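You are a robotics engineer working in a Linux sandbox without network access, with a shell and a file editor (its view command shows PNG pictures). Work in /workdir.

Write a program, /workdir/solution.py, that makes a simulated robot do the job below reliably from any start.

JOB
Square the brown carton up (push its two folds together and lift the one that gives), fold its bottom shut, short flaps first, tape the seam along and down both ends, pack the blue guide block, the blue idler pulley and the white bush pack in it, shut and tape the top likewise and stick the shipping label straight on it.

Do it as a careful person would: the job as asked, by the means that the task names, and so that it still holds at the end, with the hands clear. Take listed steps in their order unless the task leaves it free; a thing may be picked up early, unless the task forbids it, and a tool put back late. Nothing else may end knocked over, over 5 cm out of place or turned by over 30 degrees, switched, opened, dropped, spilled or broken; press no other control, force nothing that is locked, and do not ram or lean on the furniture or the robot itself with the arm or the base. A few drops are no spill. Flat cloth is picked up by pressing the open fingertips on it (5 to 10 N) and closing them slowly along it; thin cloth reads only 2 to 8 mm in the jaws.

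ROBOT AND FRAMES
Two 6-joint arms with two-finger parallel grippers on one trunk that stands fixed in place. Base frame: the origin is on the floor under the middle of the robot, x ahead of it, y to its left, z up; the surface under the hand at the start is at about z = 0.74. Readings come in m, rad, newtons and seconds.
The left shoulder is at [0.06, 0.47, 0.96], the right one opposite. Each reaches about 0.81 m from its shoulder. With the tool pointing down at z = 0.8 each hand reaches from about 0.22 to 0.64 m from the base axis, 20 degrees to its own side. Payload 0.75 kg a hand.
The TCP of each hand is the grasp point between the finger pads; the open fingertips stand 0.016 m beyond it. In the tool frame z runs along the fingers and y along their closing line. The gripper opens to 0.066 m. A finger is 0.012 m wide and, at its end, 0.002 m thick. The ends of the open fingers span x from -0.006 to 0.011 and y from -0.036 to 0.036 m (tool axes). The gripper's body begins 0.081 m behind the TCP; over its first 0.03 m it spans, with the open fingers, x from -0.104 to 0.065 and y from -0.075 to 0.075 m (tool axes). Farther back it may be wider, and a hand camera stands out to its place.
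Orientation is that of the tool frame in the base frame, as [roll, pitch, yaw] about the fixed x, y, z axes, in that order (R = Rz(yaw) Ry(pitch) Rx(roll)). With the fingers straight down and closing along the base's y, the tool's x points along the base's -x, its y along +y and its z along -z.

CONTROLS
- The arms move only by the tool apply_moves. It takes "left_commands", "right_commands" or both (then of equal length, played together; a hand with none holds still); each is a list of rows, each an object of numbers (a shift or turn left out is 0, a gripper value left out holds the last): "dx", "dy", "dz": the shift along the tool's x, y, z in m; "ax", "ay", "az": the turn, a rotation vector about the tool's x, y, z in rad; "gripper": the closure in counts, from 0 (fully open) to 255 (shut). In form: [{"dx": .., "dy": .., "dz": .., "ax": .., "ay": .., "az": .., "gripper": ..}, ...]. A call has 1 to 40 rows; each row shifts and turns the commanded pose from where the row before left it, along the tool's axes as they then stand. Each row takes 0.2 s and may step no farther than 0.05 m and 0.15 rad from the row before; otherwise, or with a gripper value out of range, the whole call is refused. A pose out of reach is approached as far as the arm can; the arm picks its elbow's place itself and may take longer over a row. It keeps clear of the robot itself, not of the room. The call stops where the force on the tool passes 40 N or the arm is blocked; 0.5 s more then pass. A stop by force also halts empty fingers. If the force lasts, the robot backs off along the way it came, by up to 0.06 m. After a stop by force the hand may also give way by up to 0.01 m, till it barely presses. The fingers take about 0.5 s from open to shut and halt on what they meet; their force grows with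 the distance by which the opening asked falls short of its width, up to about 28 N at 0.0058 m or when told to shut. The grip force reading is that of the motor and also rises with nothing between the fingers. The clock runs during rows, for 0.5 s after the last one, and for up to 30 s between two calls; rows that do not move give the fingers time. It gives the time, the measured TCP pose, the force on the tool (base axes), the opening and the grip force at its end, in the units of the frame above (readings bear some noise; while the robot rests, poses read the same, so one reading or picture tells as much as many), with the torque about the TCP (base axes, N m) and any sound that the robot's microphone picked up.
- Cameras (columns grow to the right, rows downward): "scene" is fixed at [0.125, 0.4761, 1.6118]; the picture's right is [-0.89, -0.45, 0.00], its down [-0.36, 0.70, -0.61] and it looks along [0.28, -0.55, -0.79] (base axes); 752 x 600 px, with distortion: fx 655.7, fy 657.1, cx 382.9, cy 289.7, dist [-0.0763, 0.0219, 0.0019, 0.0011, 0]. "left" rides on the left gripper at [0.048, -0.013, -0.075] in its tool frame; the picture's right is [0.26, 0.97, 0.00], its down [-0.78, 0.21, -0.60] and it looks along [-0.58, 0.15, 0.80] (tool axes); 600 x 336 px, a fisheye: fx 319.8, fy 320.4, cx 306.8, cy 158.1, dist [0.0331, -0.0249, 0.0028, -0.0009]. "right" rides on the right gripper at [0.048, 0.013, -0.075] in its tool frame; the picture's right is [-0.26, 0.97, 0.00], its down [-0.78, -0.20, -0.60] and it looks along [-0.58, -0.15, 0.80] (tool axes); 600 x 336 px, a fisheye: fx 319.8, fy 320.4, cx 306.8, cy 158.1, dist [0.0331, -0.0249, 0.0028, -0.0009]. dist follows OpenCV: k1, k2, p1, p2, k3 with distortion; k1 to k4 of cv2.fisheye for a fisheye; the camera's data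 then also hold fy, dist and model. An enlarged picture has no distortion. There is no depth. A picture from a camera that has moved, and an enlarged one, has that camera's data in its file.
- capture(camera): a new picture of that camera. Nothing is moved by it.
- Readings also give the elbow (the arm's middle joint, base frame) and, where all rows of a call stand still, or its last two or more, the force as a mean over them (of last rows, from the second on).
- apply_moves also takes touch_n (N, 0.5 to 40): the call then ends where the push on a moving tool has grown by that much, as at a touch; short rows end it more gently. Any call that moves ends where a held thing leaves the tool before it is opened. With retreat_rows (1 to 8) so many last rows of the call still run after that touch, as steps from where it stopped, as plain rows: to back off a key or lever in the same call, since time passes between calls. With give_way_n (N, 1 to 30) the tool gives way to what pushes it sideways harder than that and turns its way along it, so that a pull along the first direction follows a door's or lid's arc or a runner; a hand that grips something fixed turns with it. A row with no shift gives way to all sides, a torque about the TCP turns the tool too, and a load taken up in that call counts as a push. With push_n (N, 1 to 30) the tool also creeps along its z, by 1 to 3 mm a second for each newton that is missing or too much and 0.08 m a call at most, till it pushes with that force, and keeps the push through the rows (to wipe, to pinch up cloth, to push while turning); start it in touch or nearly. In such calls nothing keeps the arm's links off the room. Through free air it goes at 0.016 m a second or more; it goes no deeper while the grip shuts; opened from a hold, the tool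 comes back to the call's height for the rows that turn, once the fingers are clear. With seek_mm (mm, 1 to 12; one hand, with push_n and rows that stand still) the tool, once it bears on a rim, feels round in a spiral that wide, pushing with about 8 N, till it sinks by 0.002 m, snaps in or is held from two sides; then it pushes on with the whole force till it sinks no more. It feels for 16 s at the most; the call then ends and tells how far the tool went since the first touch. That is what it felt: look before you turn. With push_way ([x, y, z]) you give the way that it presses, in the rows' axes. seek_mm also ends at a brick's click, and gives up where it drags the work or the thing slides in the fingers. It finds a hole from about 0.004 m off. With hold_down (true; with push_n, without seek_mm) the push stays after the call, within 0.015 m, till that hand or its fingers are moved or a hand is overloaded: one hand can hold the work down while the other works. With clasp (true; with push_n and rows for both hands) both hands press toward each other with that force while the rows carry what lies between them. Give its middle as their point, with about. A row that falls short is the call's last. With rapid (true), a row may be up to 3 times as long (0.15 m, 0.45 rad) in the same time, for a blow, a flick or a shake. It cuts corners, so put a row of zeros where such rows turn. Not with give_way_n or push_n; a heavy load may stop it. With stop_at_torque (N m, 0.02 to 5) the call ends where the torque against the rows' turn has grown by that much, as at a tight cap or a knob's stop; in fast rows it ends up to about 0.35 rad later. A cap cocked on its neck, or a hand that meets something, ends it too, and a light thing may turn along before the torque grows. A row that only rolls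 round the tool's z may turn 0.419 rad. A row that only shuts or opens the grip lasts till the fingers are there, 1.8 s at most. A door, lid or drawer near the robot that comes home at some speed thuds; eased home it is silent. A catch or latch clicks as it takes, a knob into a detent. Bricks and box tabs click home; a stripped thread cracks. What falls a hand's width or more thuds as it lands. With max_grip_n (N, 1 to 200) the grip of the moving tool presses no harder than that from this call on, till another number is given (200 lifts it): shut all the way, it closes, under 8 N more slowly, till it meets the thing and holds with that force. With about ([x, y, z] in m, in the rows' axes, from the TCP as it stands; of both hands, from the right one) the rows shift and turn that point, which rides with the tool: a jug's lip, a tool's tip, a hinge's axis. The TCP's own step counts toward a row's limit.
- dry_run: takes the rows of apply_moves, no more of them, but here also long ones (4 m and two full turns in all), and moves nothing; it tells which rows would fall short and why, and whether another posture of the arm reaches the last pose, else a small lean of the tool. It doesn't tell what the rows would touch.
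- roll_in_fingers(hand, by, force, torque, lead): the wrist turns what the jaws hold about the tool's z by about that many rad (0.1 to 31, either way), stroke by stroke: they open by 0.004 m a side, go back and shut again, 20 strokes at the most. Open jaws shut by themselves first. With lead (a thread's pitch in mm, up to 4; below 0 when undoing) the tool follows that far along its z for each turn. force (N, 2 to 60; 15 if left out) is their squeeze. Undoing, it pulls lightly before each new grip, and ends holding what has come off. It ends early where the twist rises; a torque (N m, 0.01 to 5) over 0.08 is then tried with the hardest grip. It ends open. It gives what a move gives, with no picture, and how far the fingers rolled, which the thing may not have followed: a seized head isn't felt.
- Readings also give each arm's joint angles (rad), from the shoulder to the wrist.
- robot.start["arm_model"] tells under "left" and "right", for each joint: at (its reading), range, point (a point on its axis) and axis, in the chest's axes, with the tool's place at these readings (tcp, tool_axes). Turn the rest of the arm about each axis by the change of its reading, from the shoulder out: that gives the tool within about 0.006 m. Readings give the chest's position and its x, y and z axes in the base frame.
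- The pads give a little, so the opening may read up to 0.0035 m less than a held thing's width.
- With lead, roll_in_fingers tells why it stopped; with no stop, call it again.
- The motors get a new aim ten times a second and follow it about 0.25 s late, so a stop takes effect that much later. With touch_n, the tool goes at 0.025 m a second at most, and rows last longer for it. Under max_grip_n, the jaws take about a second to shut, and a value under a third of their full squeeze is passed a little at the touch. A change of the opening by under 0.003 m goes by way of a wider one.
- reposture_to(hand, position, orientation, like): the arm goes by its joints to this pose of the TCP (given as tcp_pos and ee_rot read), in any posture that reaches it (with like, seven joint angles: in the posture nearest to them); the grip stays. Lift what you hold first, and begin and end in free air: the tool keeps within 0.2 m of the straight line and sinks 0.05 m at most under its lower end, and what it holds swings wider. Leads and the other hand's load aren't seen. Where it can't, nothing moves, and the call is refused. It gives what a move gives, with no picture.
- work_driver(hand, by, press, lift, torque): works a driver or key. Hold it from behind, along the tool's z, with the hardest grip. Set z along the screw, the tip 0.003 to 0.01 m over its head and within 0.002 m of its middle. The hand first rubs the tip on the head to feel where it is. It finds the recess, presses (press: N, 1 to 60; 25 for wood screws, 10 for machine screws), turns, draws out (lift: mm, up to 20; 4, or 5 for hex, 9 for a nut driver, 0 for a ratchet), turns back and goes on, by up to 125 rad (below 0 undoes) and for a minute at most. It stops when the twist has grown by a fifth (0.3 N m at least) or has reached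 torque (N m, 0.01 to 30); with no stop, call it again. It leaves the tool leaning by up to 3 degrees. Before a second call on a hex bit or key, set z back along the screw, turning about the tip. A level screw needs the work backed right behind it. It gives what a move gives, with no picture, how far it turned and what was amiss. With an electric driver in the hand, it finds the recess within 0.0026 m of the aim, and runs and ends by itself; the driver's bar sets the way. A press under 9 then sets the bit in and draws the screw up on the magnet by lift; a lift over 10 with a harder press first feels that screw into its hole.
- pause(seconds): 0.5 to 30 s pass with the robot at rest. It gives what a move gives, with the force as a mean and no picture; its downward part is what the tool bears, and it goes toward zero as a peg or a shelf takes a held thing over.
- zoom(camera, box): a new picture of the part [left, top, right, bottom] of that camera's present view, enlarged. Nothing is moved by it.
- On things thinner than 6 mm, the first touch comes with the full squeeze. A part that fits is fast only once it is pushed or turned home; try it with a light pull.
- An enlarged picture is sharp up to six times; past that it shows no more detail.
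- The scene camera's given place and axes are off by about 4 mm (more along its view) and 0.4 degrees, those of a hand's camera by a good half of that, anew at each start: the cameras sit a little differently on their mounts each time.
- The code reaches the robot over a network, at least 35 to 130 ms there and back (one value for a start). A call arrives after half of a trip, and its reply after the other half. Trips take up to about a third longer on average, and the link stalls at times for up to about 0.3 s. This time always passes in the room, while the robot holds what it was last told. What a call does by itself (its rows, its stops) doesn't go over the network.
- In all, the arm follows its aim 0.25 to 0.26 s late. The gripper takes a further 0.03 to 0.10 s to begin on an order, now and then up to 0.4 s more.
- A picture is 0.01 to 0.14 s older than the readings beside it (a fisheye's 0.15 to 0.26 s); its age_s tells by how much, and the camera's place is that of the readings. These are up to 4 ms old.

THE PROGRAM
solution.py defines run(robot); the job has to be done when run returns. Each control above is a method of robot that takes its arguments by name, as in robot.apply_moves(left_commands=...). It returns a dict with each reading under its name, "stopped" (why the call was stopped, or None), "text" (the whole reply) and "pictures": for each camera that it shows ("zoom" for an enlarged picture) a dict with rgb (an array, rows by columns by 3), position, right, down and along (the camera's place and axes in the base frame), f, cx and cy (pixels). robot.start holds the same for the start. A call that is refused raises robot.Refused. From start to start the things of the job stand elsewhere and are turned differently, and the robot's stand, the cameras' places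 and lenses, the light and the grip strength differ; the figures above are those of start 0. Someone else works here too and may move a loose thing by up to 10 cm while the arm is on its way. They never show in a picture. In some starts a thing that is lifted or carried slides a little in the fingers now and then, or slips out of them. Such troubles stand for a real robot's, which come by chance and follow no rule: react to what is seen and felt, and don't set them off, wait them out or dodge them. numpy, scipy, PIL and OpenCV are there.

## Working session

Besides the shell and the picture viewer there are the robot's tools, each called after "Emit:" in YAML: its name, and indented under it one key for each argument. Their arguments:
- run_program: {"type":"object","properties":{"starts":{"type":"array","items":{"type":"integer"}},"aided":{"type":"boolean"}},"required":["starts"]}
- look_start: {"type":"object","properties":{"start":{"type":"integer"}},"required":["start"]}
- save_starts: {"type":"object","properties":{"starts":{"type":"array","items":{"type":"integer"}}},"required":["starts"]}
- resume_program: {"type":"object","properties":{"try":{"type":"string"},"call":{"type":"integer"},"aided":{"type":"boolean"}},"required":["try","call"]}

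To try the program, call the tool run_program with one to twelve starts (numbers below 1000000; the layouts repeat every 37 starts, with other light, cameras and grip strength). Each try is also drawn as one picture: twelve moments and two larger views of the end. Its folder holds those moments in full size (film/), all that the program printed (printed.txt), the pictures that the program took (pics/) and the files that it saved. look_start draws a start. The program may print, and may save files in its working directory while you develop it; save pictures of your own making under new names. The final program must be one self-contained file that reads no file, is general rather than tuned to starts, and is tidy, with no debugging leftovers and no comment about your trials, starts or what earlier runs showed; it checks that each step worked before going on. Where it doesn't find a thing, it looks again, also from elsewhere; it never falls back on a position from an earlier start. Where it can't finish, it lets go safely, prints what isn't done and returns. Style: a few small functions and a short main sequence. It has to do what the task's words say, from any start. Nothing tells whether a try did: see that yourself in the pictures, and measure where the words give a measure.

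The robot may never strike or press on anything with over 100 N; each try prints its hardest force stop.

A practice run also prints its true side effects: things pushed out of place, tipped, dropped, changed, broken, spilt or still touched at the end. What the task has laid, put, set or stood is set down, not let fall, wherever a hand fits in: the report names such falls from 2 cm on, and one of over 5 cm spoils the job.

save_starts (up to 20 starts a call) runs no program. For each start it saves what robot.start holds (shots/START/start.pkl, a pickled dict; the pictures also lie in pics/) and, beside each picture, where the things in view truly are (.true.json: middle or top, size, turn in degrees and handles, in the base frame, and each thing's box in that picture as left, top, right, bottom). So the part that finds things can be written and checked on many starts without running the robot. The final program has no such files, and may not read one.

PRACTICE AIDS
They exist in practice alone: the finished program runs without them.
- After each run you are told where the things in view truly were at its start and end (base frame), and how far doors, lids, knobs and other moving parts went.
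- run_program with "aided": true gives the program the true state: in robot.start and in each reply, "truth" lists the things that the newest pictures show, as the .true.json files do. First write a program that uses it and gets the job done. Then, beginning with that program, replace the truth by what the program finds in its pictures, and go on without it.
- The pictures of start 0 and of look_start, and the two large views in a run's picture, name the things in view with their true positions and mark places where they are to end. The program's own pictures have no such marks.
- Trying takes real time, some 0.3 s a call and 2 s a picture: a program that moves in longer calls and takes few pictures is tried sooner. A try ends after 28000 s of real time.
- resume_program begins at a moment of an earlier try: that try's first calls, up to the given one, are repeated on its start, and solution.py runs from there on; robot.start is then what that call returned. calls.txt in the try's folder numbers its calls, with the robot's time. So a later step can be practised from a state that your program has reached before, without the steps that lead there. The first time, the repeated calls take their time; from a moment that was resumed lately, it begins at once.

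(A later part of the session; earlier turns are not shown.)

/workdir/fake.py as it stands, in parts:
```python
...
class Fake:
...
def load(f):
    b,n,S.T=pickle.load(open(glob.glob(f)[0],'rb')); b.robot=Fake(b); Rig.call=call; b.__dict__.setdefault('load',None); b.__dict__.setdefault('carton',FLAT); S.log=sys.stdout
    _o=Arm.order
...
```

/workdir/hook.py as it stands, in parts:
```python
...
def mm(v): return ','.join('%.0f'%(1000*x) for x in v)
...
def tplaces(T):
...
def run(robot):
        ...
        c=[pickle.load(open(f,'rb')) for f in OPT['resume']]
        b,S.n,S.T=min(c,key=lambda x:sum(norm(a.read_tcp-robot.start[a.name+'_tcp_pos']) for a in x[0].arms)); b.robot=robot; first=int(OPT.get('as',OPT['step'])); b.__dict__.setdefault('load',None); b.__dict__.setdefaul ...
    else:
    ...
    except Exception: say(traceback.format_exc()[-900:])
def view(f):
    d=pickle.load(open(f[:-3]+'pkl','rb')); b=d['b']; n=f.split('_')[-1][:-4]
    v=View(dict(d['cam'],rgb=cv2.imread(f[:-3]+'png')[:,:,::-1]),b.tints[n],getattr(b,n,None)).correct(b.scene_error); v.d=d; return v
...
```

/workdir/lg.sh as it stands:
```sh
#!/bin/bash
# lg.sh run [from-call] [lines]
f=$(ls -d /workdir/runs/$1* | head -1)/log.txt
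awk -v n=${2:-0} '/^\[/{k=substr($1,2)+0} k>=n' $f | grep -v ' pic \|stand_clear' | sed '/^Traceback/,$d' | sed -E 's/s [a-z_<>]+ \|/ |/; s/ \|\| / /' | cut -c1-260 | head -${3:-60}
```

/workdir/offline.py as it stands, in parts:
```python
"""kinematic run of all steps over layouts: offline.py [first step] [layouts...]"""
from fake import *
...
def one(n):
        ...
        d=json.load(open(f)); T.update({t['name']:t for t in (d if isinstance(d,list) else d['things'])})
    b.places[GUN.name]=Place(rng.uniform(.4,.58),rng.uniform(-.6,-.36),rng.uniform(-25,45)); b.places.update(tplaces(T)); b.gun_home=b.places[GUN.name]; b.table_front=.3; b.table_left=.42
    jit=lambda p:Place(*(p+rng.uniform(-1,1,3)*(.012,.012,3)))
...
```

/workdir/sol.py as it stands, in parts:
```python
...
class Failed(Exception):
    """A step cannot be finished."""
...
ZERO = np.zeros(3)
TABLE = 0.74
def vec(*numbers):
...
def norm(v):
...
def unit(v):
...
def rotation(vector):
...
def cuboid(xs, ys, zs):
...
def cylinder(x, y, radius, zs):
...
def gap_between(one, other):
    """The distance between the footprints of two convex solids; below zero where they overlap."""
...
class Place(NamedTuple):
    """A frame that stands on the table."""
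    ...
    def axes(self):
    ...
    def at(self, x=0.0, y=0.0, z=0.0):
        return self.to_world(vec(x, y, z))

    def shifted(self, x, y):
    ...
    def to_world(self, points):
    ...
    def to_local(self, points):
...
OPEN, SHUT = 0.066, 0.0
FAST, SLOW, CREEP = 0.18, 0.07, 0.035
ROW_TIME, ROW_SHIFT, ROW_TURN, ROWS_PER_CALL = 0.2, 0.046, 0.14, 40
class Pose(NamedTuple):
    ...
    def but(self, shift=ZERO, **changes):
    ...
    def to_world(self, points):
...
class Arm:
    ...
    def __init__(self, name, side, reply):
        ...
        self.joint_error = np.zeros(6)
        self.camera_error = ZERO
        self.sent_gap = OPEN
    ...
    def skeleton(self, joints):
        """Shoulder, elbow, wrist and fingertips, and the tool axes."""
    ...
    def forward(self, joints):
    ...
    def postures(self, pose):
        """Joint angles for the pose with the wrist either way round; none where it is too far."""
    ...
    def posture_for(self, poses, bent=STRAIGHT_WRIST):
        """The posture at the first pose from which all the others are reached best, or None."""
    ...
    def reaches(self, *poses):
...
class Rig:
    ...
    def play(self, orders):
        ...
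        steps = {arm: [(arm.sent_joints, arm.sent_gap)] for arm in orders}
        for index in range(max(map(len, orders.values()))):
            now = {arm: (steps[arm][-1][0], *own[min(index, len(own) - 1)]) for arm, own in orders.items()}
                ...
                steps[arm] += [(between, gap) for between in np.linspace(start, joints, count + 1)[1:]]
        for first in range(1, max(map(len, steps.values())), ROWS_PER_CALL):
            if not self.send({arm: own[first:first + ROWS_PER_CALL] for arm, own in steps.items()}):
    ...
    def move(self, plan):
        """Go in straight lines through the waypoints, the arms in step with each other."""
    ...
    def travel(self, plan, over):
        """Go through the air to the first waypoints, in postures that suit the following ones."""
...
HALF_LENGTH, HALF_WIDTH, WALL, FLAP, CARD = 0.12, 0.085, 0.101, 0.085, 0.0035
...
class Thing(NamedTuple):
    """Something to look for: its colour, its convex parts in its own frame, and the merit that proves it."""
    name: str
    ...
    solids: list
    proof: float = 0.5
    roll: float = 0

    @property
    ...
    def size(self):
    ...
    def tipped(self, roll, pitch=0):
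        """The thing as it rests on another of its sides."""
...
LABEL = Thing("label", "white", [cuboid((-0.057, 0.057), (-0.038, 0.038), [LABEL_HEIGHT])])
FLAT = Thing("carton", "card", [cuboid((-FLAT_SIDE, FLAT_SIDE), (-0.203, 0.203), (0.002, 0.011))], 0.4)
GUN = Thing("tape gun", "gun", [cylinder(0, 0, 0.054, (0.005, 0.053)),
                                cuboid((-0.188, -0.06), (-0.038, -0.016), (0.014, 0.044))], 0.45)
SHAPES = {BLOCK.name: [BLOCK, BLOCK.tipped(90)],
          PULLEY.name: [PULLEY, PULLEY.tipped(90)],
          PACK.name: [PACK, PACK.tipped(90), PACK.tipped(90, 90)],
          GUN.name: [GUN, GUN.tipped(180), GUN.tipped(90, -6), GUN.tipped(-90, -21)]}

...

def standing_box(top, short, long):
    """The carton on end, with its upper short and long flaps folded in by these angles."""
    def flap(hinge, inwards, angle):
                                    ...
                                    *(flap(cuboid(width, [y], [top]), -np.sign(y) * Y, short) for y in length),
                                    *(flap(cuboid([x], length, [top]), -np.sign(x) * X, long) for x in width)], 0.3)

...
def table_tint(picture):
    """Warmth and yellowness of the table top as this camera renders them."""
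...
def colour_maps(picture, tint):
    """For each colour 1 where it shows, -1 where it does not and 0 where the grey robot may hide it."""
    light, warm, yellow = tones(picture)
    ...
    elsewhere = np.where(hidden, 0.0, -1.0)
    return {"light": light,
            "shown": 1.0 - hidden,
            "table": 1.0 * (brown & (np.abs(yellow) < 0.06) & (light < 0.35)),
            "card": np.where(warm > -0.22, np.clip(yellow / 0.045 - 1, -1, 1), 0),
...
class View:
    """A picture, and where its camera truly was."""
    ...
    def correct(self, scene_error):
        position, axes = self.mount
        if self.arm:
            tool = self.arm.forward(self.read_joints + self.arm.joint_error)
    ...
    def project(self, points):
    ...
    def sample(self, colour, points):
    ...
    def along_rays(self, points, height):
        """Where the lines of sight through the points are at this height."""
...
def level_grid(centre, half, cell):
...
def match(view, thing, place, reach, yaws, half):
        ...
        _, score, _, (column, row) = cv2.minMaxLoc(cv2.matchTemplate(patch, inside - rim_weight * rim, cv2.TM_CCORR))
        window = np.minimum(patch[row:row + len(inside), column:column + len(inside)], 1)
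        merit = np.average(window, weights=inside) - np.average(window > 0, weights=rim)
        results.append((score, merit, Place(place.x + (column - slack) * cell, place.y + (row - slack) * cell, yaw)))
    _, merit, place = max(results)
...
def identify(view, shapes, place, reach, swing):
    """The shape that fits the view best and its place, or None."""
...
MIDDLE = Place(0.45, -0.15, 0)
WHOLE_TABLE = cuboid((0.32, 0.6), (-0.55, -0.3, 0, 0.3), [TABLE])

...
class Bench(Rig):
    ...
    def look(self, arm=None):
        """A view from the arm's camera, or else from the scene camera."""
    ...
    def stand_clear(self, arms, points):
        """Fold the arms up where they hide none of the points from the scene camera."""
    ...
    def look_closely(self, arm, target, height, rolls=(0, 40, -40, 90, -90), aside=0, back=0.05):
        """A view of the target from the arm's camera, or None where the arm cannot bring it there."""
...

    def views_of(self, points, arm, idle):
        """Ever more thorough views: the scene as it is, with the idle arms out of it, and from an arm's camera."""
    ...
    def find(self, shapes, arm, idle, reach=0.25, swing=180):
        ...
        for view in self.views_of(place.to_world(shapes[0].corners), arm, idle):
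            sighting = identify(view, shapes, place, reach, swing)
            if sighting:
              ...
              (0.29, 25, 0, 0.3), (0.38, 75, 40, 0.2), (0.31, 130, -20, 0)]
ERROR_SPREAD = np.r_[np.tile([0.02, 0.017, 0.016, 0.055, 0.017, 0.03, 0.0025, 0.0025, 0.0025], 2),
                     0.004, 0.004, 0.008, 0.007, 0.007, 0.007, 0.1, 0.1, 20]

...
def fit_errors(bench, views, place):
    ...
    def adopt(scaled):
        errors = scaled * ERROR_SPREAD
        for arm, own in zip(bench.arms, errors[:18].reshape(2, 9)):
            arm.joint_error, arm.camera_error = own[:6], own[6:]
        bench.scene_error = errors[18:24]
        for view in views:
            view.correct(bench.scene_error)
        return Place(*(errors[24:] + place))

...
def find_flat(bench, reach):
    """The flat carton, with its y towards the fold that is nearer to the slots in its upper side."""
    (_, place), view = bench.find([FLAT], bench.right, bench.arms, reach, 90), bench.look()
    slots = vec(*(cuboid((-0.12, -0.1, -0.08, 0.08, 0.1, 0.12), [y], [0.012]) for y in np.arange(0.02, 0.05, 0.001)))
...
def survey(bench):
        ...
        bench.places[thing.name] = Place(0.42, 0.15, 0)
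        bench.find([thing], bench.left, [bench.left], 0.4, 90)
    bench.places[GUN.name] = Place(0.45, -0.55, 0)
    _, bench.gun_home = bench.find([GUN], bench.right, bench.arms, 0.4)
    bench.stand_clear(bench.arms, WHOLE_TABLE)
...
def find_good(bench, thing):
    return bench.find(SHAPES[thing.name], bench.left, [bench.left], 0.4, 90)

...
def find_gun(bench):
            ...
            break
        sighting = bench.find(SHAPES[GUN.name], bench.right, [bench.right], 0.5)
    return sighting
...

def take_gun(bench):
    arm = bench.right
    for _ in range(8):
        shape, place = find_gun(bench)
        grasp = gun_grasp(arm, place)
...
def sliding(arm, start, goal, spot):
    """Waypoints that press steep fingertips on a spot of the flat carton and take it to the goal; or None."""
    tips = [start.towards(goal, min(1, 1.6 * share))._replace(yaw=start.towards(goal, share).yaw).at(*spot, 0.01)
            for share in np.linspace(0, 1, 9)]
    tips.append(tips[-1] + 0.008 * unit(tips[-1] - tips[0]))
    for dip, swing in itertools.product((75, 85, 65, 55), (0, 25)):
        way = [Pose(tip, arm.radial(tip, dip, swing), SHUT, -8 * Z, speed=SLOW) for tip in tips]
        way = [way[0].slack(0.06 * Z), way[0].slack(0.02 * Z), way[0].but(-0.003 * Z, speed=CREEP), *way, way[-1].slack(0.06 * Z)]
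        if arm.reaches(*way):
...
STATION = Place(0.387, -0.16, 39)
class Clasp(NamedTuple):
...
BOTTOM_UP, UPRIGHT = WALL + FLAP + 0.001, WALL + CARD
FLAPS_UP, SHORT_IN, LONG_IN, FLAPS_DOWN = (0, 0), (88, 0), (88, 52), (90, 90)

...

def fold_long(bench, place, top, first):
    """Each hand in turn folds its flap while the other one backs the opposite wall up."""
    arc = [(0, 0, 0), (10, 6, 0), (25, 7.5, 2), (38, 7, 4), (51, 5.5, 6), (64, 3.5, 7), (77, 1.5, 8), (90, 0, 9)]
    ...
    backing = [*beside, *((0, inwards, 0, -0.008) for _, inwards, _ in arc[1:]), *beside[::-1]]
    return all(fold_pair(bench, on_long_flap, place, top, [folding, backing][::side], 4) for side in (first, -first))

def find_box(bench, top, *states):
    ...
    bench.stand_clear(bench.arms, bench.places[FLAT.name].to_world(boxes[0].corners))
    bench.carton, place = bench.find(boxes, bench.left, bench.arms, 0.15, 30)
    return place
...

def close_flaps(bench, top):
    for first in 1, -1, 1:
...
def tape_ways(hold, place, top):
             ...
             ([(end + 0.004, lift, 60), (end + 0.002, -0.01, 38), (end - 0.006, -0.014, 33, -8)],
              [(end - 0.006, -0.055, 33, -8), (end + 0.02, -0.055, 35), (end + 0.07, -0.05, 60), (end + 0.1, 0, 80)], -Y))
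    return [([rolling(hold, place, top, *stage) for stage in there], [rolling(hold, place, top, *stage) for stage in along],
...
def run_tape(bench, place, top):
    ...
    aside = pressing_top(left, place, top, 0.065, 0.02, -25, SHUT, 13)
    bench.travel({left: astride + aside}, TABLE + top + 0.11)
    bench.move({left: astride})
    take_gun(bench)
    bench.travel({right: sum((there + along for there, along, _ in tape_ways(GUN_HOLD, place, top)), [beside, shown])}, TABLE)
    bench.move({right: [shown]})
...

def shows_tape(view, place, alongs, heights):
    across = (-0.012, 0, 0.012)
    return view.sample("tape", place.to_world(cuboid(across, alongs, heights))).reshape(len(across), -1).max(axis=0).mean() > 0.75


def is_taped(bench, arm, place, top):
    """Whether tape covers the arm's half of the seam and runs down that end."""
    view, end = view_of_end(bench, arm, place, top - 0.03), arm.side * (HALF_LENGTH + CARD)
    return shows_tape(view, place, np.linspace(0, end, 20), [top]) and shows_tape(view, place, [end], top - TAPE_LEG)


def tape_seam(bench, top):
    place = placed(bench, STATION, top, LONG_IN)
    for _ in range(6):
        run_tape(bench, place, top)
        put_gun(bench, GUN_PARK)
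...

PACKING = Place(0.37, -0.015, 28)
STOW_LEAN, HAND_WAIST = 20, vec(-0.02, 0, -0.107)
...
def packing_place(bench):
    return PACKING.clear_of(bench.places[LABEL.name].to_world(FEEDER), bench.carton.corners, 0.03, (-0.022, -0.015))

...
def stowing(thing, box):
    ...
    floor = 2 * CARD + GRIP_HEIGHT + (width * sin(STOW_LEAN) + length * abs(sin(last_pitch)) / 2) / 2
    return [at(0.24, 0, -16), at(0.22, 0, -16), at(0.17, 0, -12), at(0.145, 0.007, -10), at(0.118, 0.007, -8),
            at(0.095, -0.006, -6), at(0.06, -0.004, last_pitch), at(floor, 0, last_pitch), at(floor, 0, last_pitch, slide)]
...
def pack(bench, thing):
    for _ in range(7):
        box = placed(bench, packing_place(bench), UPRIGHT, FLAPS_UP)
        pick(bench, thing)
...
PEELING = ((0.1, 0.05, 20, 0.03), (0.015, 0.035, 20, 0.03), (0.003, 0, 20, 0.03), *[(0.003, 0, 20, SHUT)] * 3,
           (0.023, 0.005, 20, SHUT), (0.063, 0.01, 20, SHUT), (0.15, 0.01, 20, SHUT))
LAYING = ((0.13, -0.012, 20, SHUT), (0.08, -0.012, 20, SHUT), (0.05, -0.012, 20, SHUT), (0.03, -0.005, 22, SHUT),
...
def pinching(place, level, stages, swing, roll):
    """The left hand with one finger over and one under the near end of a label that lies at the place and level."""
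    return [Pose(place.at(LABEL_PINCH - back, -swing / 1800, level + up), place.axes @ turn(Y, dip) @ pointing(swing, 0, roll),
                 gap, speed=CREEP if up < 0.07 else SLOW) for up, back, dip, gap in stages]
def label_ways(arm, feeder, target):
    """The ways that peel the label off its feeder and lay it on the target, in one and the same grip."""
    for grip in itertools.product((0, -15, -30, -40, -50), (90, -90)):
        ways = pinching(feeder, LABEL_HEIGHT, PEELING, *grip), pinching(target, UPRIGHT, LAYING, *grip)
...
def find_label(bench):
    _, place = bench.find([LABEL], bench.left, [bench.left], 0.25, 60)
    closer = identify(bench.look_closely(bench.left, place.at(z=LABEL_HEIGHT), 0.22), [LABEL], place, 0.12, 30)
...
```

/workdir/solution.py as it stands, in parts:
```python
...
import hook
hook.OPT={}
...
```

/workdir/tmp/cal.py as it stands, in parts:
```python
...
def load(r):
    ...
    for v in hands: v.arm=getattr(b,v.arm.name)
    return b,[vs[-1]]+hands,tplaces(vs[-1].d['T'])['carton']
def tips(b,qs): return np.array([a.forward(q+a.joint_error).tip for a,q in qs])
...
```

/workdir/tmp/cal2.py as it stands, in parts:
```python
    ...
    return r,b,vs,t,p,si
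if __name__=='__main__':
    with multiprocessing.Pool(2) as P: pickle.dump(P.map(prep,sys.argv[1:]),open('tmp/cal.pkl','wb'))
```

```bash
cd /workdir && PYTHONPATH=tmp python3 tmp/cal2.py 053_start13 053_start24 053_start6 087_start2 089_start0 089_start29 089_start32 093_start1 093_start3 093_start4 093_start5 2>&1 | tail -3; cat > tmp/cal3.py <<'E'
from cal import *
import multiprocessing
D=pickle.load(open('tmp/cal.pkl','rb'))
def qtrue(a,q,drag,e,x):
    (s,el,w,t),R=a.skeleton(q); u=rotation(Z*q[0])@X; g=.3*w+.7*t*0+.7*(w+t)/2
    fore=unit(w-el); m=np.cross(g-w,-Z); h=rotation(Z*q[0])@Y
    grav=vec(0,((.5*g+.3*w+.2*el-s)@u)/.4,((.6*g+.4*w-el)@u)/.3,m@fore/.08,m@(rotation(fore*q[3])@h)/.08,0)
    return q+e[:6]+x[0:6]*grav+x[6:12]*drag+x[12:18]*np.sin(q)+x[18:24]*np.cos(q)
def fit(args):
    (r,b,vs,t,p,si),ex,sh=args; sp=np.r_[ERROR_SPREAD,ex,ex,sh]; on=sp>0
    def miss(s):
        e=np.zeros(len(sp)); e[on]=s*sp[on]; now=Place(*(e[24:27]+p)); o=[]; s=e[-len(sh):]
        O=OUTLINE+s[0]*OUTWARD+s[1]*Z+s[2]*Z*(OUTLINE[:,1:2]/.2)+s[3]*Z*OUTLINE[:,:1]/.13
        for v,(g,rays) in zip(vs,si):
            k=1
            if v.arm:
                i=b.arms.index(v.arm); own=e[9*i:9*i+9]; x=e[27+28*i:55+28*i]; T=v.arm.forward(qtrue(v.arm,v.read_joints,v.drag,own,x))
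                v.position,v.axes=T.tip+T.axes@(v.mount[0]+own[6:]),T.axes@v.mount[1]@rotation(x[24:27]); k=vec(1,1,1+x[27])
            else: v.correct(e[18:24])
            h=now.to_local(v.along_rays(v.position+(rays*k)@v.axes.T,TABLE+O[g,2])); o.append(np.sum((h-O[g])*OUTWARD[g],1))
        miss.p=now; miss.e=e; return np.concatenate(o)
    def cost(s): m=miss(s); return np.r_[m/np.sqrt(1+abs(m)/.001)/.002,s]
    R=least_squares(cost,np.zeros(on.sum()),ftol=1e-3); m=miss(R.x)
    return np.percentile(abs(m),75)*1e3,1e3*norm(miss.p.at()-t.at()),R.cost,miss.e
def E(**k):
    x=np.zeros(28)
    for n,s in dict(grav=slice(0,6),drag=slice(6,12),ecc=slice(12,24),rot=slice(24,27),f=slice(27,28)).items(): x[s]=k.get(n,0)
    return x
V={'base':(E(),[0]*4),'rot':(E(rot=.004),[0]*4),'grav':(E(grav=.01),[0]*4),'drag':(E(drag=.004),[0]*4),'ecc':(E(ecc=.008),[0]*4),'shape':(E(),[.001,.003,.003,.001]),'f':(E(f=.01),[0]*4)}
if __name__=='__main__':
  with multiprocessing.Pool(2) as P:
    for n,(ex,sh) in (eval(sys.argv[1]) if sys.argv[1:] else V).items():
        o=P.map(fit,[(d,ex,sh) for d in D]); print(n,'cost %.0f'%np.mean([x[2] for x in o]),'misfit',np.round([x[0] for x in o],2),'place',np.round([x[1] for x in o]).astype(int))
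        e=np.array([x[3][27:] for x in o]); k=abs(e).max(0)>0; print('    mean',mm(e.mean(0)[k]),'sd',mm(e.std(0)[k]))
E
time OMP_NUM_THREADS=1 PYTHONPATH=tmp python3 tmp/cal3.py
```

```text
  File "/workdir/sol.py", line 12, in <module>
    import cv2
ModuleNotFoundError: No module named 'cv2'Traceback (most recent call last):
  File "/workdir/tmp/cal3.py", line 1, in <module>
    from cal import *
  File "/workdir/tmp/cal.py", line 2, in <module>
    from hook import *
  File "/workdir/hook.py", line 2, in <module>
    import sol
  File "/workdir/sol.py", line 12, in <module>
    import cv2
ModuleNotFoundError: No module named 'cv2'

real	0m0.053s
user	0m0.049s
sys	0m0.004s
```

```bash
cd /workdir && export OMP_NUM_THREADS=1; python3 tmp/cal2.py 053_start13 053_start24 053_start6 087_start2 089_start0 089_start29 089_start32 093_start1 093_start3 093_start4 093_start5 2>&1 | tail -3; time python3 tmp/cal3.py
```

```text
    raise self._value
KeyError: 'carton'Traceback (most recent call last):
  File "/workdir/tmp/cal3.py", line 3, in <module>
    D=pickle.load(open('tmp/cal.pkl','rb'))
                  ~~~~^^^^^^^^^^^^^^^^^^^^
FileNotFoundError: [Errno 2] No such file or directory: 'tmp/cal.pkl'

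real	0m0.431s
user	0m0.379s
sys	0m0.052s
```

```bash
cd /workdir && export OMP_NUM_THREADS=1; python3 - <<'E'
from sub import *
sub('tmp/cal.py',"    return b,[vs[-1]]+hands,tplaces(vs[-1].d['T'])['carton']","""    import json; T={}
    for f in glob.glob(f"shots/{int(r.split('start')[1])%37}/pics/*.true.json"):
        d=json.load(open(f)); T.update({t['name']:t for t in (d if isinstance(d,list) else d['things'])})
    b.places.setdefault('carton',tplaces(T)['carton'])
    return b,[vs[-1]]+hands,tplaces(T)['carton']""")
E
python3 tmp/cal2.py 053_start13 053_start24 053_start6 087_start2 089_start0 089_start29 089_start32 093_start1 093_start3 093_start4 093_start5 2>&1 | tail -3; time python3 tmp/cal3.py
```

```text
    raise self._value
KeyError: 'carton'Traceback (most recent call last):
  File "/workdir/tmp/cal3.py", line 3, in <module>
    D=pickle.load(open('tmp/cal.pkl','rb'))
                  ~~~~^^^^^^^^^^^^^^^^^^^^
FileNotFoundError: [Errno 2] No such file or directory: 'tmp/cal.pkl'

real	0m0.363s
user	0m0.320s
sys	0m0.040s
```

```bash
cd /workdir && export OMP_NUM_THREADS=1; python3 - <<'E'
import sys; sys.path.insert(0,'tmp')
from cal2 import *
o=[]
for r in '053_start13 053_start24 053_start6 087_start2 089_start0 089_start29 089_start32 093_start1 093_start3 093_start4 093_start5'.split():
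    try: o.append(prep(r))
    except Exception as e: print(r,repr(e))
pickle.dump(o,open('tmp/cal.pkl','wb'))
E
time python3 tmp/cal3.py
```

```text
089_start32 KeyError('carton')
base cost 55 misfit [0.99 0.94 1.   0.78 0.77 0.77 0.86 1.19 0.73 0.75] place [3 2 3 4 5 2 2 8 8 2]
    mean  sd 
rot cost 50 misfit [0.98 0.74 0.87 0.78 0.75 0.75 0.83 0.92 0.7  0.65] place [ 3  2  4  3  5  1  3 10  8  2]
    mean -3,-0,-0,-1,2,1 sd 3,3,2,1,3,2
grav cost 49 misfit [0.94 0.8  0.84 0.71 0.71 0.76 0.78 1.04 0.63 0.7 ] place [2 2 3 5 4 2 3 9 7 2]
    mean -0,2,2,3,2,0,-0,0,-2,-2,-0 sd 0,4,4,4,4,0,0,5,4,2,4
drag cost 44 misfit [0.72 0.75 0.82 0.69 0.62 0.7  0.75 0.82 0.63 0.62] place [2 1 5 4 6 1 4 9 7 1]
    mean -0,1,0,-1,-1,0,-0,-0,-0,1,-1,-1 sd 1,1,1,1,1,1,1,1,1,1,1,1
ecc cost 43 misfit [0.78 0.72 0.77 0.64 0.59 0.67 0.71 0.81 0.59 0.66] place [ 2  3  4  3  4  3  4 10  7  1]
    mean 1,2,1,-2,0,0,-1,-2,1,-0,4,0,2,2,0,3,3,-0,2,1,-2,2,-0,-1 sd 2,2,3,2,4,2,4,3,4,3,3,2,3,2,2,2,5,2,5,1,2,4,2,2
shape cost 48 misfit [0.89 0.8  0.88 0.67 0.72 0.7  0.76 0.95 0.63 0.59] place [3 2 1 5 5 1 3 6 8 3]
    mean 0,-1,-1,-0 sd 0,1,1,0
f cost 54 misfit [0.99 0.9  0.98 0.79 0.78 0.78 0.86 1.16 0.72 0.73] place [4 2 4 4 5 2 2 9 8 2]
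    mean -3,-5 sd 3,4
real	0m46.381s
user	1m19.206s
sys	0m0.154s
```

```bash
cd /workdir && cat > tmp/t1.py <<'E'
import sys; sys.path.insert(0,'/workdir')
from fake import *
import json
b=load('runs/093_start1/state/2@*'); a=b.left
F={}
for n in range(37):
    T={}
    for f in glob.glob(f'shots/{n}/pics/*.true.json'):
        d=json.load(open(f)); T.update({t['name']:t for t in (d if isinstance(d,list) else d['things'])})
    F[n]=tplaces(T)
pickle.dump(F,open('tmp/F.pkl','wb'))
box=standing_box(UPRIGHT,0,0); close=sorted((n for n in F if 'label' in F[n]),key=lambda n:gap_between(PACKING.to_world(box.corners),F[n]['label'].to_world(FEEDER)))[:9]
for n in close: print(n,np.round(F[n]['label'],3),'%.0f'%(1e3*gap_between(PACKING.to_world(box.corners),F[n]['label'].to_world(FEEDER))))
for yaw in (15,22,28,35):
    print('yaw',yaw,' x=.33 .35 .37 .39')
    for y in (.03,.01,-.01,-.03,-.05,-.07):
        print('%5.2f'%y,*[''.join('BPK'[i] if a.posture_for(stowing(t,Place(x,y,yaw)),0) is not None else '-' for i,t in enumerate(GOODS))+'%4.0f |'%(1e3*min(gap_between(Place(x,y,yaw).to_world(box.corners),F[n]['label'].to_world(FEEDER)) for n in close)) for x in (.33,.35,.37,.39)])
for t in GOODS: print(t.name,[round(norm(p.tip-HAND*p.axes[:,2]-a.shoulder),3) for p in stowing(t,PACKING)])
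E
python3 tmp/t1.py
```

```text
22 [ 0.504  0.071 -2.   ] -8
11 [0.535 0.07  0.   ] 20
31 [0.535 0.07  0.   ] 20
27 [  0.543   0.094 -21.   ] 34
23 [0.535 0.12  0.   ] 43
9 [ 0.583  0.036 -8.   ] 45
13 [ 0.546  0.1   20.   ] 58
18 [  0.565   0.106 -12.   ] 60
1 [ 0.543  0.147 -6.   ] 60
yaw 15  x=.33 .35 .37 .39
 0.03 BPK  22 | BPK   2 | BPK -17 | BPK -36 |
 0.01 BPK  27 | BPK   7 | BPK -12 | BPK -31 |
-0.01 BPK  32 | BPK  13 | BPK  -7 | B-- -26 |
-0.03 BPK  37 | BPK  18 | B--  -1 | B-- -21 |
-0.05 B--  42 | B--  23 | B--   4 | --- -16 |
-0.07 B--  48 | ---  28 | ---   9 | --- -10 |
yaw 22  x=.33 .35 .37 .39
 0.03 BPK  14 | BPK  -5 | BPK -23 | BPK -42 |
 0.01 BPK  21 | BPK   3 | BPK -16 | BPK -35 |
-0.01 BPK  28 | BPK  10 | BPK  -9 | B-K -28 |
-0.03 BPK  36 | BPK  17 | B--  -2 | B-- -20 |
-0.05 BPK  43 | B--  24 | ---   5 | --- -13 |
-0.07 ---  50 | ---  31 | ---  13 | ---  -5 |
yaw 28  x=.33 .35 .37 .39
 0.03 BPK   8 | BPK -10 | BPK -28 | BPK -46 |
 0.01 BPK  17 | BPK  -1 | BPK -19 | BPK -37 |
-0.01 BPK  26 | BPK   8 | BPK -10 | BPK -28 |
-0.03 BPK  35 | BPK  17 | B-K  -1 | B-- -19 |
-0.05 BPK  44 | B--  26 | ---   8 | --- -10 |
-0.07 ---  53 | ---  35 | ---  17 | ---  -0 |
yaw 35  x=.33 .35 .37 .39
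 0.03 BPK  -2 | BPK -19 | BPK -36 | BPK -52 |
 0.01 BPK   9 | BPK  -8 | BPK -25 | BPK -41 |
-0.01 BPK  20 | BPK   3 | BPK -13 | BPK -29 |
-0.03 BPK  31 | BPK  15 | BPK  -1 | --- -17 |
-0.05 BPK  43 | ---  27 | ---  11 | ---  -6 |
-0.07 ---  55 | ---  39 | ---  22 | ---   6 |
guide block [np.float64(0.576), np.float64(0.569), np.float64(0.562), np.float64(0.56), np.float64(0.558), np.float64(0.558), np.float64(0.565), np.float64(0.564), np.float64(0.57)]
idler pulley [np.float64(0.589), np.float64(0.582), np.float64(0.575), np.float64(0.572), np.float64(0.57), np.float64(0.573), np.float64(0.552), np.float64(0.55), np.float64(0.55)]
bush pack [np.float64(0.56), np.float64(0.552), np.float64(0.544), np.float64(0.541), np.float64(0.539), np.float64(0.541), np.float64(0.558), np.float64(0.556), np.float64(0.585)]
```

```bash
cd /workdir && cat > tmp/t1.py <<'E'
import sys; sys.path.insert(0,'/workdir')
from hook import *
F=pickle.load(open('tmp/F.pkl','rb')); o=[]
for n in range(37):
    p=pickle.load(open(f'shots/{n}/start.pkl','rb'))['pictures']['scene']; v=View(p,table_tint(p)).correct(np.zeros(6))
    grid = level_grid(vec(0.5, 0.2, TABLE), 80, 0.005); bare = cv2.medianBlur(v.sample("table", grid), 5) > 0.5
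    o.append((round(grid[0, bare.sum(axis=0) > 20, 0].min()*100),n,mm(vec(*F[n]['label'][:2])/10) if 'label' in F[n] else '-'))
print(*['%d:L%d(%s)'%x for x in sorted(o)])
E
python3 tmp/t1.py
```

```text
19:L13(55,10) 22:L0(54,17) 22:L3(58,7) 22:L5(53,19) 22:L22(50,7) 22:L26(57,8) 22:L31(54,7) 23:L4(59,12) 23:L8(53,20) 23:L12(61,11) 23:L14(54,17) 23:L18(56,11) 23:L23(54,12) 23:L24(54,17) 23:L30(58,8) 24:L11(54,7) 24:L17(59,9) 24:L20(61,3) 24:L27(54,9) 25:L25(60,9) 26:L19(59,19) 26:L29(66,-9) 26:L36(63,8) 28:L1(54,15) 28:L6(58,7) 28:L7(58,12) 28:L9(58,4) 28:L10(63,12) 28:L28(58,17) 28:L33(59,13) 28:L34(58,7) 28:L35(58,24) 29:L16(58,17) 29:L21(59,15) 32:L15(61,21) 32:L32(64,7) 33:L2(65,9)
```

```bash
cd /workdir && cat > tmp/t1.py <<'E'
import sys; sys.path.insert(0,'/workdir')
from fake import *
F=pickle.load(open('tmp/F.pkl','rb')); b=load('runs/093_start1/state/2@*')
print(F[29]['label'])
for a in b.arms:
    t=STATION.shifted(LABEL_OFFSET,0)._replace(yaw=39-90*a.side)
    print(a.name,'lay',[g for g in itertools.product(range(-60,61,15),(90,-90)) if a.reaches(*pinching(t,UPRIGHT,LAYING,*g))])
    for n in 29,20,32,36,25: print('  ',n,round(F[n]['label'].yaw),[g for g in itertools.product(range(-60,61,15),(90,)) if a.reaches(*pinching(F[n]['label'],LABEL_HEIGHT,PEELING,*g))],[g for g in range(-60,61,10) if a.posture_for(pinching(F[n]['label'],LABEL_HEIGHT,PEELING,g,90),0) is not None])
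for g in (-20,-30,-40,-50): print(g,[round(norm(p.tip-HAND*p.axes[:,2]-b.left.shoulder),3).item() for p in pinching(F[29]['label'],LABEL_HEIGHT,PEELING,g,90)])
E
python3 tmp/t1.py
```

```text
Place(x=0.656, y=-0.092, yaw=5.0)
left lay [(-60, 90), (-60, -90), (-45, 90), (-45, -90), (-30, 90), (-30, -90), (-15, 90), (-15, -90), (0, 90), (0, -90), (15, 90), (15, -90), (30, 90), (30, -90), (45, -90)]
   29 5 [] [-50, -40]
   20 -1 [(-60, 90), (-45, 90), (-30, 90), (-15, 90), (0, 90)] [-60, -50, -40, -30, -20, -10, 0, 10]
   32 0 [(-60, 90), (-45, 90), (-30, 90), (-15, 90), (0, 90), (15, 90)] [-60, -50, -40, -30, -20, -10, 0, 10]
   36 -24 [(-60, 90), (-45, 90), (-30, 90), (-15, 90), (0, 90), (15, 90), (30, 90)] [-60, -50, -40, -30, -20, -10, 0, 10, 20, 30, 40]
   25 33 [(-60, 90), (-45, 90), (-30, 90), (-15, 90)] [-60, -50, -40, -30, -20, -10]
right lay [(-60, 90), (-60, -90), (-45, 90), (-45, -90), (-30, 90), (-30, -90), (-15, 90), (-15, -90), (0, 90), (0, -90)]
   29 5 [(-15, 90), (0, 90), (15, 90), (30, 90), (45, 90), (60, 90)] [-20, -10, 0, 10, 20, 30, 40, 50, 60]
   20 -1 [(15, 90), (30, 90), (45, 90), (60, 90)] [10, 20, 30, 40, 50, 60]
   32 0 [(30, 90), (45, 90), (60, 90)] [20, 30, 40, 50, 60]
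   36 -24 [(60, 90)] [50, 60]
   25 33 [(-15, 90), (0, 90), (30, 90)] [-10, 0, 10, 20, 30, 40]
-20 [0.587, 0.596, 0.614, 0.614, 0.614, 0.614, 0.61, 0.605, 0.609]
-30 [0.558, 0.569, 0.589, 0.589, 0.589, 0.589, 0.584, 0.579, 0.583]
-40 [0.538, 0.551, 0.573, 0.573, 0.573, 0.573, 0.567, 0.561, 0.564]
-50 [0.525, 0.541, 0.565, 0.565, 0.565, 0.565, 0.559, 0.552, 0.553]
```

```bash
cd /workdir && cat > tmp/t1.py <<'E'
import sys; sys.path.insert(0,'/workdir')
from fake import *
F=pickle.load(open('tmp/F.pkl','rb')); b=load('runs/093_start1/state/2@*'); a=b.left
for g in (-35,-45,-55,-65):
    P=pinching(F[29]['label'],LABEL_HEIGHT,PEELING,g,90); print(g,[a.reaches(*pinching(F[29]['label'],LABEL_HEIGHT,PEELING,g,r)) for r in (90,-90)],*[a.postures(p)[0][[2,3,4,5]].round(2) for p in P[::2]])
E
python3 tmp/t1.py
```

```text
-35 [False, False] [ 1.09  1.86  0.39 -0.63] [ 0.79  2.    0.33 -0.74] [ 0.79  2.    0.33 -0.74] [ 0.84  1.97  0.34 -0.72] [ 0.87  1.35  0.32 -0.06]
-45 [False, False] [ 1.21  2.63  0.29 -1.36] [ 0.91  2.9   0.28 -1.6 ] [ 0.91  2.9   0.28 -1.6 ] [ 0.97  2.87  0.28 -1.58] [ 1.01  2.21  0.1  -0.91]
-55 [True, True] [ 1.26 -2.84  0.36 -2.12] [ 0.94 -2.68  0.39 -2.26] [ 0.94 -2.68  0.39 -2.26] [ 1.   -2.69  0.38 -2.25] [ 1.05 -2.31  0.22 -2.64]
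-65 [False, False] [ 1.24 -2.4   0.52 -2.51] [ 0.88 -2.28  0.55 -2.61] [ 0.88 -2.28  0.55 -2.61] [ 0.94 -2.29  0.55 -2.6 ] [ 1.03 -2.01  0.44 -2.92]
```

```bash
cd /workdir && ./lg.sh 093_start4 90 8 | grep -v see | cut -c1-170; grep -h "slide_flat" runs/093_start[135]/log.txt | grep -v bear | sed -E 's/s [a-z_<>]+ \|/ |/' | cut -c1-150 | awk 'NR%3==2' | head
```

```text
[94] 174 | l 359,-81,813 e 1,-3,3 f -2,5,0 o0 | r 398,-328,807 e -1,2,-3 f -1,0,1 o0 C 392,-246,747 y9 up-0 p0 w2
  ! call 95 slide_flat<line_up stopped in row 7 (right hand): the force on the tool passed its limit at 40 N (the readings are from after the stop); the commanded pose is
[95] 177 | l 355,-77,750 e 0,0,0 f -1,4,3 o0 | r 400,-326,755 e 0,0,0 f -0,0,2 o0 C 394,-247,747 y10 up0 p0 w2
[96] 178 | l 357,-79,750 e -1,0,0 f -1,2,11 o0 C 395,-248,747 y10 up0 p-0 w2
[97] 179 | l 357,-79,750 e -1,-0,0 f -1,1,9 o0 | r 400,-329,755 e 0,2,5 f -2,0,3 o0 C 395,-249,747 y9 up-0 p0 w2
[98] 182 | l 377,-57,807 e 3,2,-3 f 1,-2,-2 o0 | r 365,-317,816 e 2,0,6 f 0,-0,-3 o0 C 383,-238,747 y4 up0 p0 w2
[122] 212 | l 437,-68,749 e 0,-0,2 f -5,8,17 o0 | r 455,-320,755 e -0,0,8 f -12,-5,31 o0 || C 451,-237,746 y1 up-0 p-0 w2
[108] 183 | l 466,-95,753 e 1,-4,6 f -5,6,13 o0 | r 528,-339,755 e 2,-1,8 f -9,-3,25 o0 || C 512,-254,746 y15 up-0 p-0 w2
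[118] 206 | l 364,-63,749 e -5,0,2 f -4,6,19 o0 | r 406,-315,756 e 2,1,9 f -12,-6,31 o0 || C 399,-231,746 y7 up-0 p-0 w2
[106] 187 | l 391,55,750 e -1,3,3 f -5,5,18 o0 | r 448,-195,754 e -1,1,7 f -10,-8,27 o0 || C 431,-111,746 y14 up0 p-0 w2
[116] 210 | l 378,-64,752 e 2,2,5 f -6,9,23 o0 | r 400,-317,754 e -0,3,7 f -13,-7,34 o0 || C 390,-230,746 y2 up-0 p-0 w2
```

```bash
cd /workdir && python3 - <<'E'
from sub import *
sub('b','''    return {"light": light,
''','''    return {"light": light,
            "warm": warm,
''')
cut('h','def shows_tape','def tape_seam','''def shows_tape(view, place, alongs, heights):
    """Whether the middle of a face is warmer in colour than the card to both sides of it."""
    def warmth(*across):
        return view.sample("warm", place.to_world(cuboid(across, alongs, heights))).reshape(len(across), -1).max(axis=0)

    return np.mean(warmth(-0.012, 0, 0.012) > np.maximum(warmth(-0.05, 0.05), -0.15) + 0.06) > 0.7


def is_taped(bench, arm, place, top):
    """Whether tape runs along the arm's half of the seam and down that end."""
    view, end = view_of_end(bench, arm, place, top - 0.03), arm.side * (HALF_LENGTH + CARD)
    return shows_tape(view, place, np.linspace(end / 3, end, 16), [top]) and shows_tape(view, place, [end], top - TAPE_LEG)


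''')
sub('h','[(end - 0.006, -0.055, 33, -8), (end + 0.02, -0.055, 35)','[(end - 0.006, -0.068, 33, -8), (end + 0.02, -0.065, 35)')
sub('f','.at(*spot, 0.01)','.at(*spot, 0.011 - 0.002 * arm.side)')
sub('f','way[0].but(-0.003 * Z, speed=CREEP)','way[0].but(push=-3 * Z, speed=CREEP)')
sub('f','tips[-1] + 0.008 *','tips[-1] + 0.012 *')
# flaps
sub('b','''def standing_box(top, short, long):
    """The carton on end, with its upper short and long flaps folded in by these angles."""''','''def standing_box(top, short, far, near):
    """The carton on end, with its upper short flaps and each long one folded in by these angles."""''')
sub('b','''*(flap(cuboid([x], length, [top]), -np.sign(x) * X, long) for x in width)], 0.3)''','''flap(cuboid([HALF_WIDTH], length, [top]), -X, far),
                                    flap(cuboid([-HALF_WIDTH], length, [top]), X, near)], 0.3)''')
sub('g','FLAPS_UP, SHORT_IN, LONG_IN, FLAPS_DOWN = (0, 0), (88, 0), (88, 52), (90, 90)','FLAPS_UP, SHORT_IN, FAR_IN, LONG_IN, FLAPS_DOWN = (0, 0, 0), (90, 0, 0), (90, 52, 0), (90, 52, 52), (90, 90, 90)')
sub('g','''def fold_long(bench, place, top, first):
    """Each hand in turn folds its flap while the other one backs the opposite wall up."""''','''def fold_long(bench, place, top, arm):
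    """The arm folds its flap while the other one backs the opposite wall up."""''')
sub('g','''    return all(fold_pair(bench, on_long_flap, place, top, [folding, backing][::side], 4) for side in (first, -first))''','''    return fold_pair(bench, on_long_flap, place, top, [folding, backing][::arm.side], 4)''')
cut('g','def close_flaps',None,'''def measured(bench, arm, place):
    """The open carton's place as seen from right above it, for work in which the hand barely fits in."""
    view = bench.look_closely(arm, place.at(z=bench.carton.size[2]), 0.24)
    return (identify(view, [bench.carton], place, 0.02, 5) or (None, place))[1]


def close_flaps(bench, top):
    folds = (lambda: fold_short(bench, measured(bench, bench.right, placed(bench, STATION, top, FLAPS_UP, SHORT_IN)), top),
             lambda: fold_long(bench, placed(bench, STATION, top, SHORT_IN, FAR_IN), top, bench.left),
             lambda: fold_long(bench, placed(bench, STATION, top, FAR_IN, LONG_IN), top, bench.right))
    for fold in folds:
        if not any(fold() for _ in range(4)):
            raise Failed("the flaps jam")
''')
# packing
sub('i','PACKING = Place(0.37, -0.015, 28)','PACKING = Place(0.37, 0, 20)')
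sub('i','0.03, (-0.022, -0.015))','0.03, (-0.042, 0.008))')
sub('i','at(0.24, 0, -16), at(0.22, 0, -16), at(0.17, 0, -12), at(0.145, 0.007, -10)','at(0.24, 0, -16, 0.025), at(0.22, 0, -16, 0.02), at(0.17, 0, -12, 0.01), at(0.145, 0.007, -10)')
sub('i','box = placed(bench, packing_place(bench), UPRIGHT, FLAPS_UP)','box = measured(bench, bench.left, placed(bench, packing_place(bench), UPRIGHT, FLAPS_UP))')
# label
sub('j','-swing / 1800','-swing / 2200')
sub('j','(0, -15, -30, -40, -50)','(0, -15, -30, -40, -50, -55, -60)')
sub('j','(0.15, 0.01, 20, SHUT))','(0.11, 0.01, 20, SHUT))')
# camera tilt in the calibration
sub('a','self.camera_error = ZERO','self.camera_error = np.zeros(6)')
cut('b','''        position, axes = self.mount
        if self.arm:''','''        return self
''','''        (position, axes), error = self.mount, self.arm.camera_error if self.arm else scene_error
        self.position, self.axes = position + axes @ error[:3], axes @ rotation(error[3:])
        if self.arm:
            tool = self.arm.forward(self.read_joints + self.arm.joint_error)
            self.position, self.axes = tool.to_world(self.position), tool.axes @ self.axes
''')
sub('c','''np.tile([0.02, 0.017, 0.016, 0.055, 0.017, 0.03, 0.0025, 0.0025, 0.0025], 2),
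                     0.004, 0.004, 0.008, 0.007, 0.007, 0.007, 0.1, 0.1, 20]''','''np.tile(np.r_[JOINT_SPREAD, 0.55 * CAMERA_SPREAD], 2), CAMERA_SPREAD, 0.1, 0.1, 20]''')
sub('c','ERROR_SPREAD = ','''JOINT_SPREAD = vec(0.02, 0.017, 0.016, 0.055, 0.017, 0.03)
CAMERA_SPREAD = vec(0.004, 0.004, 0.007, 0.007, 0.007, 0.007)
ERROR_SPREAD = ''')
sub('c','errors[:18].reshape(2, 9)','errors[:24].reshape(2, 12)'); sub('c','errors[18:24]','errors[24:30]'); sub('c','errors[24:] +','errors[30:] +')
E
python3 build.py lib; cat > tmp/t1.py <<'E'
import sys; sys.path.insert(0,'/workdir')
from hook import *
ims=[]
for f in ('runs/093_start5/my/460_right.pkl','runs/093_start5/my/457_right.pkl'):
    d=pickle.load(open(f,'rb')); b=d['b']; b.right.camera_error=np.zeros(6)
    v=View(dict(d['cam'],rgb=cv2.imread(f[:-3]+'png')[:,:,::-1]),b.tints['right'],b.right).correct(0)
    p=Place(.604,-.552,171); P=np.stack([*np.meshgrid(np.arange(-.22,.16,.001),np.arange(.1,-.08,-.001))],-1); P=p.to_world(np.dstack([P,np.full(P.shape[:2],.045)]))
    r,c=v.project(P); im=cv2.remap(v.picture['rgb'][:,:,::-1].copy(),c.astype('f4'),r.astype('f4'),1)
    im[::50,::2]=0; im[::2,20::50]=0
    ims.append(np.hstack([im,np.dstack([(v.sample('gun',P)*80+90).astype('u1')]*3)])); print(v.sample('light',P)[127,220],v.sample('warm',P)[127,220],tplaces(d['T'])['tape gun'],d['T']['red tape gun']['tilt'])
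cv2.imwrite('tmp/a.png',np.vstack(ims))
E
python3 tmp/t1.py
```

```text
-0.23026767 0.6692522 Place(x=np.float64(0.5993029152101167), y=np.float64(-0.60426971153108), yaw=171.0) 176
-0.2736804 0.64049363 Place(x=np.float64(0.5993029152101167), y=np.float64(-0.60426971153108), yaw=171.0) 176
```

View /workdir/tmp/a.png

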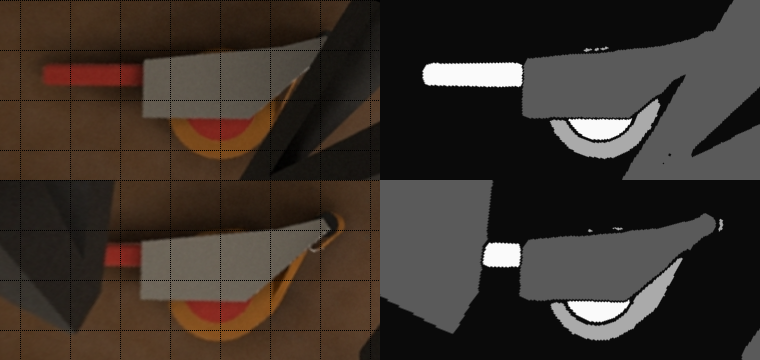

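```bash
cd /workdir && python3 - <<'E'
from sub import *
sub('b','''    """Something to look for: its colour, its convex parts in its own frame, and the merit that proves it."""''','''    """Something to look for: its colour, its convex parts, and the merit and share of marking that prove it."""''')
sub('b','''    proof: float = 0.5
''','''    proof: float = 0.5
    marking: float = 0
''')
cut('b','GUN = Thing(','SHAPES =','''ROLL = cylinder(0, 0, 0.054, (0.005, 0.053))
GUN = Thing("tape gun", "gun", [ROLL, cuboid((-0.188, -0.06), (-0.038, -0.016), (0.014, 0.044))], 0.45, 0.1)
UNDER_PLATE = GUN._replace(solids=[ROLL[ROLL[:, 1] > 0.01], np.minimum(GUN.solids[1], (-0.083, 1, 1))])
''')
sub('b','[GUN, GUN.tipped(180),','[GUN, UNDER_PLATE.tipped(180),')
sub('b','''"""For each colour 1 where it shows, -1 where it does not and 0 where the grey robot may hide it."""''','''"""For each colour 1 where it shows, more at a marking, -1 where it does not and 0 where the robot may hide it."""''')
cut('b','        window = np.minimum(patch','        results.append(','''        window = patch[row:row + len(inside), column:column + len(inside)]
        merit = np.average(np.minimum(window, 1), weights=inside) - np.average(window > 0, weights=rim)
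        merit *= np.average(window > 1, weights=inside) >= thing.marking
''')
cut('c','    def views_of','            sighting = identify','''    def views_of(self, points, idle):
        """Ever more thorough views: the scene as it is, with the idle arms out of it, and from their cameras."""
        yield self.look()
        self.stand_clear(idle, points)
        yield self.look()
        middle = points.mean(axis=0)
        for target in middle, *sorted(WHOLE_TABLE, key=lambda spot: norm(spot - middle)):
            arm = min(idle, key=lambda arm: norm(arm.shoulder - target))
            self.stand_clear([other for other in idle if other is not arm], points)
            yield self.look_closely(arm, target, 0.38)

    def find(self, shapes, idle, reach, swing):
        """Which of its shapes a thing has now and where it is, sought around where it was."""
        name, place = shapes[0].name, self.places[shapes[0].name]
        for view in self.views_of(place.to_world(shapes[0].corners), idle):
''')
sub('c','cuboid((0.32, 0.6), (-0.55, -0.3, 0, 0.3), [TABLE])','cuboid((0.32, 0.6), (-0.55, -0.33, -0.1, 0.1, 0.3), [TABLE])')
sub('c','bench.find([FLAT], bench.right, bench.arms, reach, 90)','bench.find([FLAT], bench.arms, reach, 90)')
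sub('d','bench.find([thing], bench.left, [bench.left], 0.4, 90)','bench.find([thing], [bench.left], 0.4, 90)')
sub('d','bench.find([GUN], bench.right, bench.arms, 0.4)','bench.find([GUN], bench.arms, 0.4, 180)')
sub('d','bench.find(SHAPES[thing.name], bench.left, [bench.left], 0.4, 90)','bench.find(SHAPES[thing.name], bench.arms, 0.4, 90)')
sub('e','bench.find(SHAPES[GUN.name], bench.right, [bench.right], 0.5)','bench.find(SHAPES[GUN.name], bench.arms, 0.7, 180)')
sub('g','bench.find(boxes, bench.left, bench.arms, 0.15, 30)','bench.find(boxes, bench.arms, 0.15, 30)')
sub('j','bench.find([LABEL], bench.left, [bench.left], 0.25, 60)','bench.find([LABEL], [bench.left], 0.25, 60)')
sub('a','for index in range(max(map(len, orders.values()))):','for index in range(max(map(len, orders.values()), default=0)):')
sub('a','range(1, max(map(len, steps.values())), ROWS_PER_CALL)','range(1, max(map(len, steps.values()), default=0), ROWS_PER_CALL)')
sub('h','''    bench.travel({left: astride + aside}, TABLE + top + 0.11)
    bench.move({left: astride})
    take_gun(bench)
''','''    take_gun(bench)
    bench.travel({left: astride + aside}, TABLE + top + 0.11)
    bench.move({left: astride})
''')
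sub('hook.py',"b.__dict__.setdefault('load',None); b.__dict__.setdefault('carton',standing_box(BOTTOM_UP,88,52) if first>4 else FLAT)","b.__dict__.setdefault('load',None); b.__dict__.setdefault('carton',standing_box(BOTTOM_UP,*LONG_IN) if first>4 else FLAT); upgrade(b)")
sub('hook.py',"def view(f):","def upgrade(b):\n    for a in b.arms:\n        if len(a.camera_error)==3: a.camera_error=np.r_[a.camera_error@np.array([[.26*a.side,.97,0],[-.78,.21*a.side,-.6],[-.58,.15*a.side,.8]]).T,0,0,0]\n    return b\ndef view(f):")
sub('hook.py',"b=d['b']; n=f","b=upgrade(d['b']); n=f")
sub('fake.py',"b.robot=Fake(b);","b.robot=Fake(b); upgrade(b);")
sub('offline.py',"Place(rng.uniform(.4,.58),rng.uniform(-.6,-.36),rng.uniform(-25,45))","Place(rng.uniform(.42,.58),rng.uniform(-.6,-.38),rng.uniform(-15,35))")
E
python3 build.py lib; cat extra.py | tail -32; (timeout 560 python3 offline.py 6 0 8 11 22 25 29 31 32 34 | cut -c1-200)
```

```text
from hook import *
def ends(b,top=BOTTOM_UP):
    p=b.places['carton']
    for a in b.arms:
        t=p.at(0,a.side*.12,top-.04)
        for d,h,x,r in itertools.product((.14,.1),(.12,.16,.2),(0,-.06,-.12,.06),(0,40,-40,90,-90)):
            pose=eye_pose(a,t+p.axes@(x,a.side*d,h),t,r)
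            if a.reaches(pose) and pose.tip[2]>TABLE+top+.02: break
        log('eye',d,h,x,r); b.travel({a:[pose]},HIGH); b.look(a); b.stand_clear([a],WHOLE_TABLE)

def drops(b):
    import hook
    p=b.places['carton']; a=b.right
    for share in eval(hook.OPT.get('shares','1,.6,.8,.4')):
        take_gun(b)
        goal=rolling(GUN_HOLD,p,BOTTOM_UP,-.19,.07,90); q=a.posture_for(sum((t+l for t,l,_ in tape_ways(GUN_HOLD,p,BOTTOM_UP)),[goal]))
        b.travel({a:[a.forward(a.aim_joints+share*(q-a.aim_joints)).but(gap=SHUT)]},TABLE)
        b.move({a:[a.aim.but(gap=.034)]*4}); b.move({a:[a.aim.but(gap=OPEN)]*4}); b.look(); g=S.T['red tape gun']; say('DROPPED',share,g['centre'],g['yaw'],g['tilt'])
        put_gun(b,GUN_PARK)
FAIL 8 pack_goods<pack<pick<hover_and_look<travel the left hand cannot work at  22
l stand pick<pack 25
FAIL 11  the label is out of reach 29
FAIL 12 return_gun<put_gun<lay_gun<travel the right hand cannot work at  34
done
```

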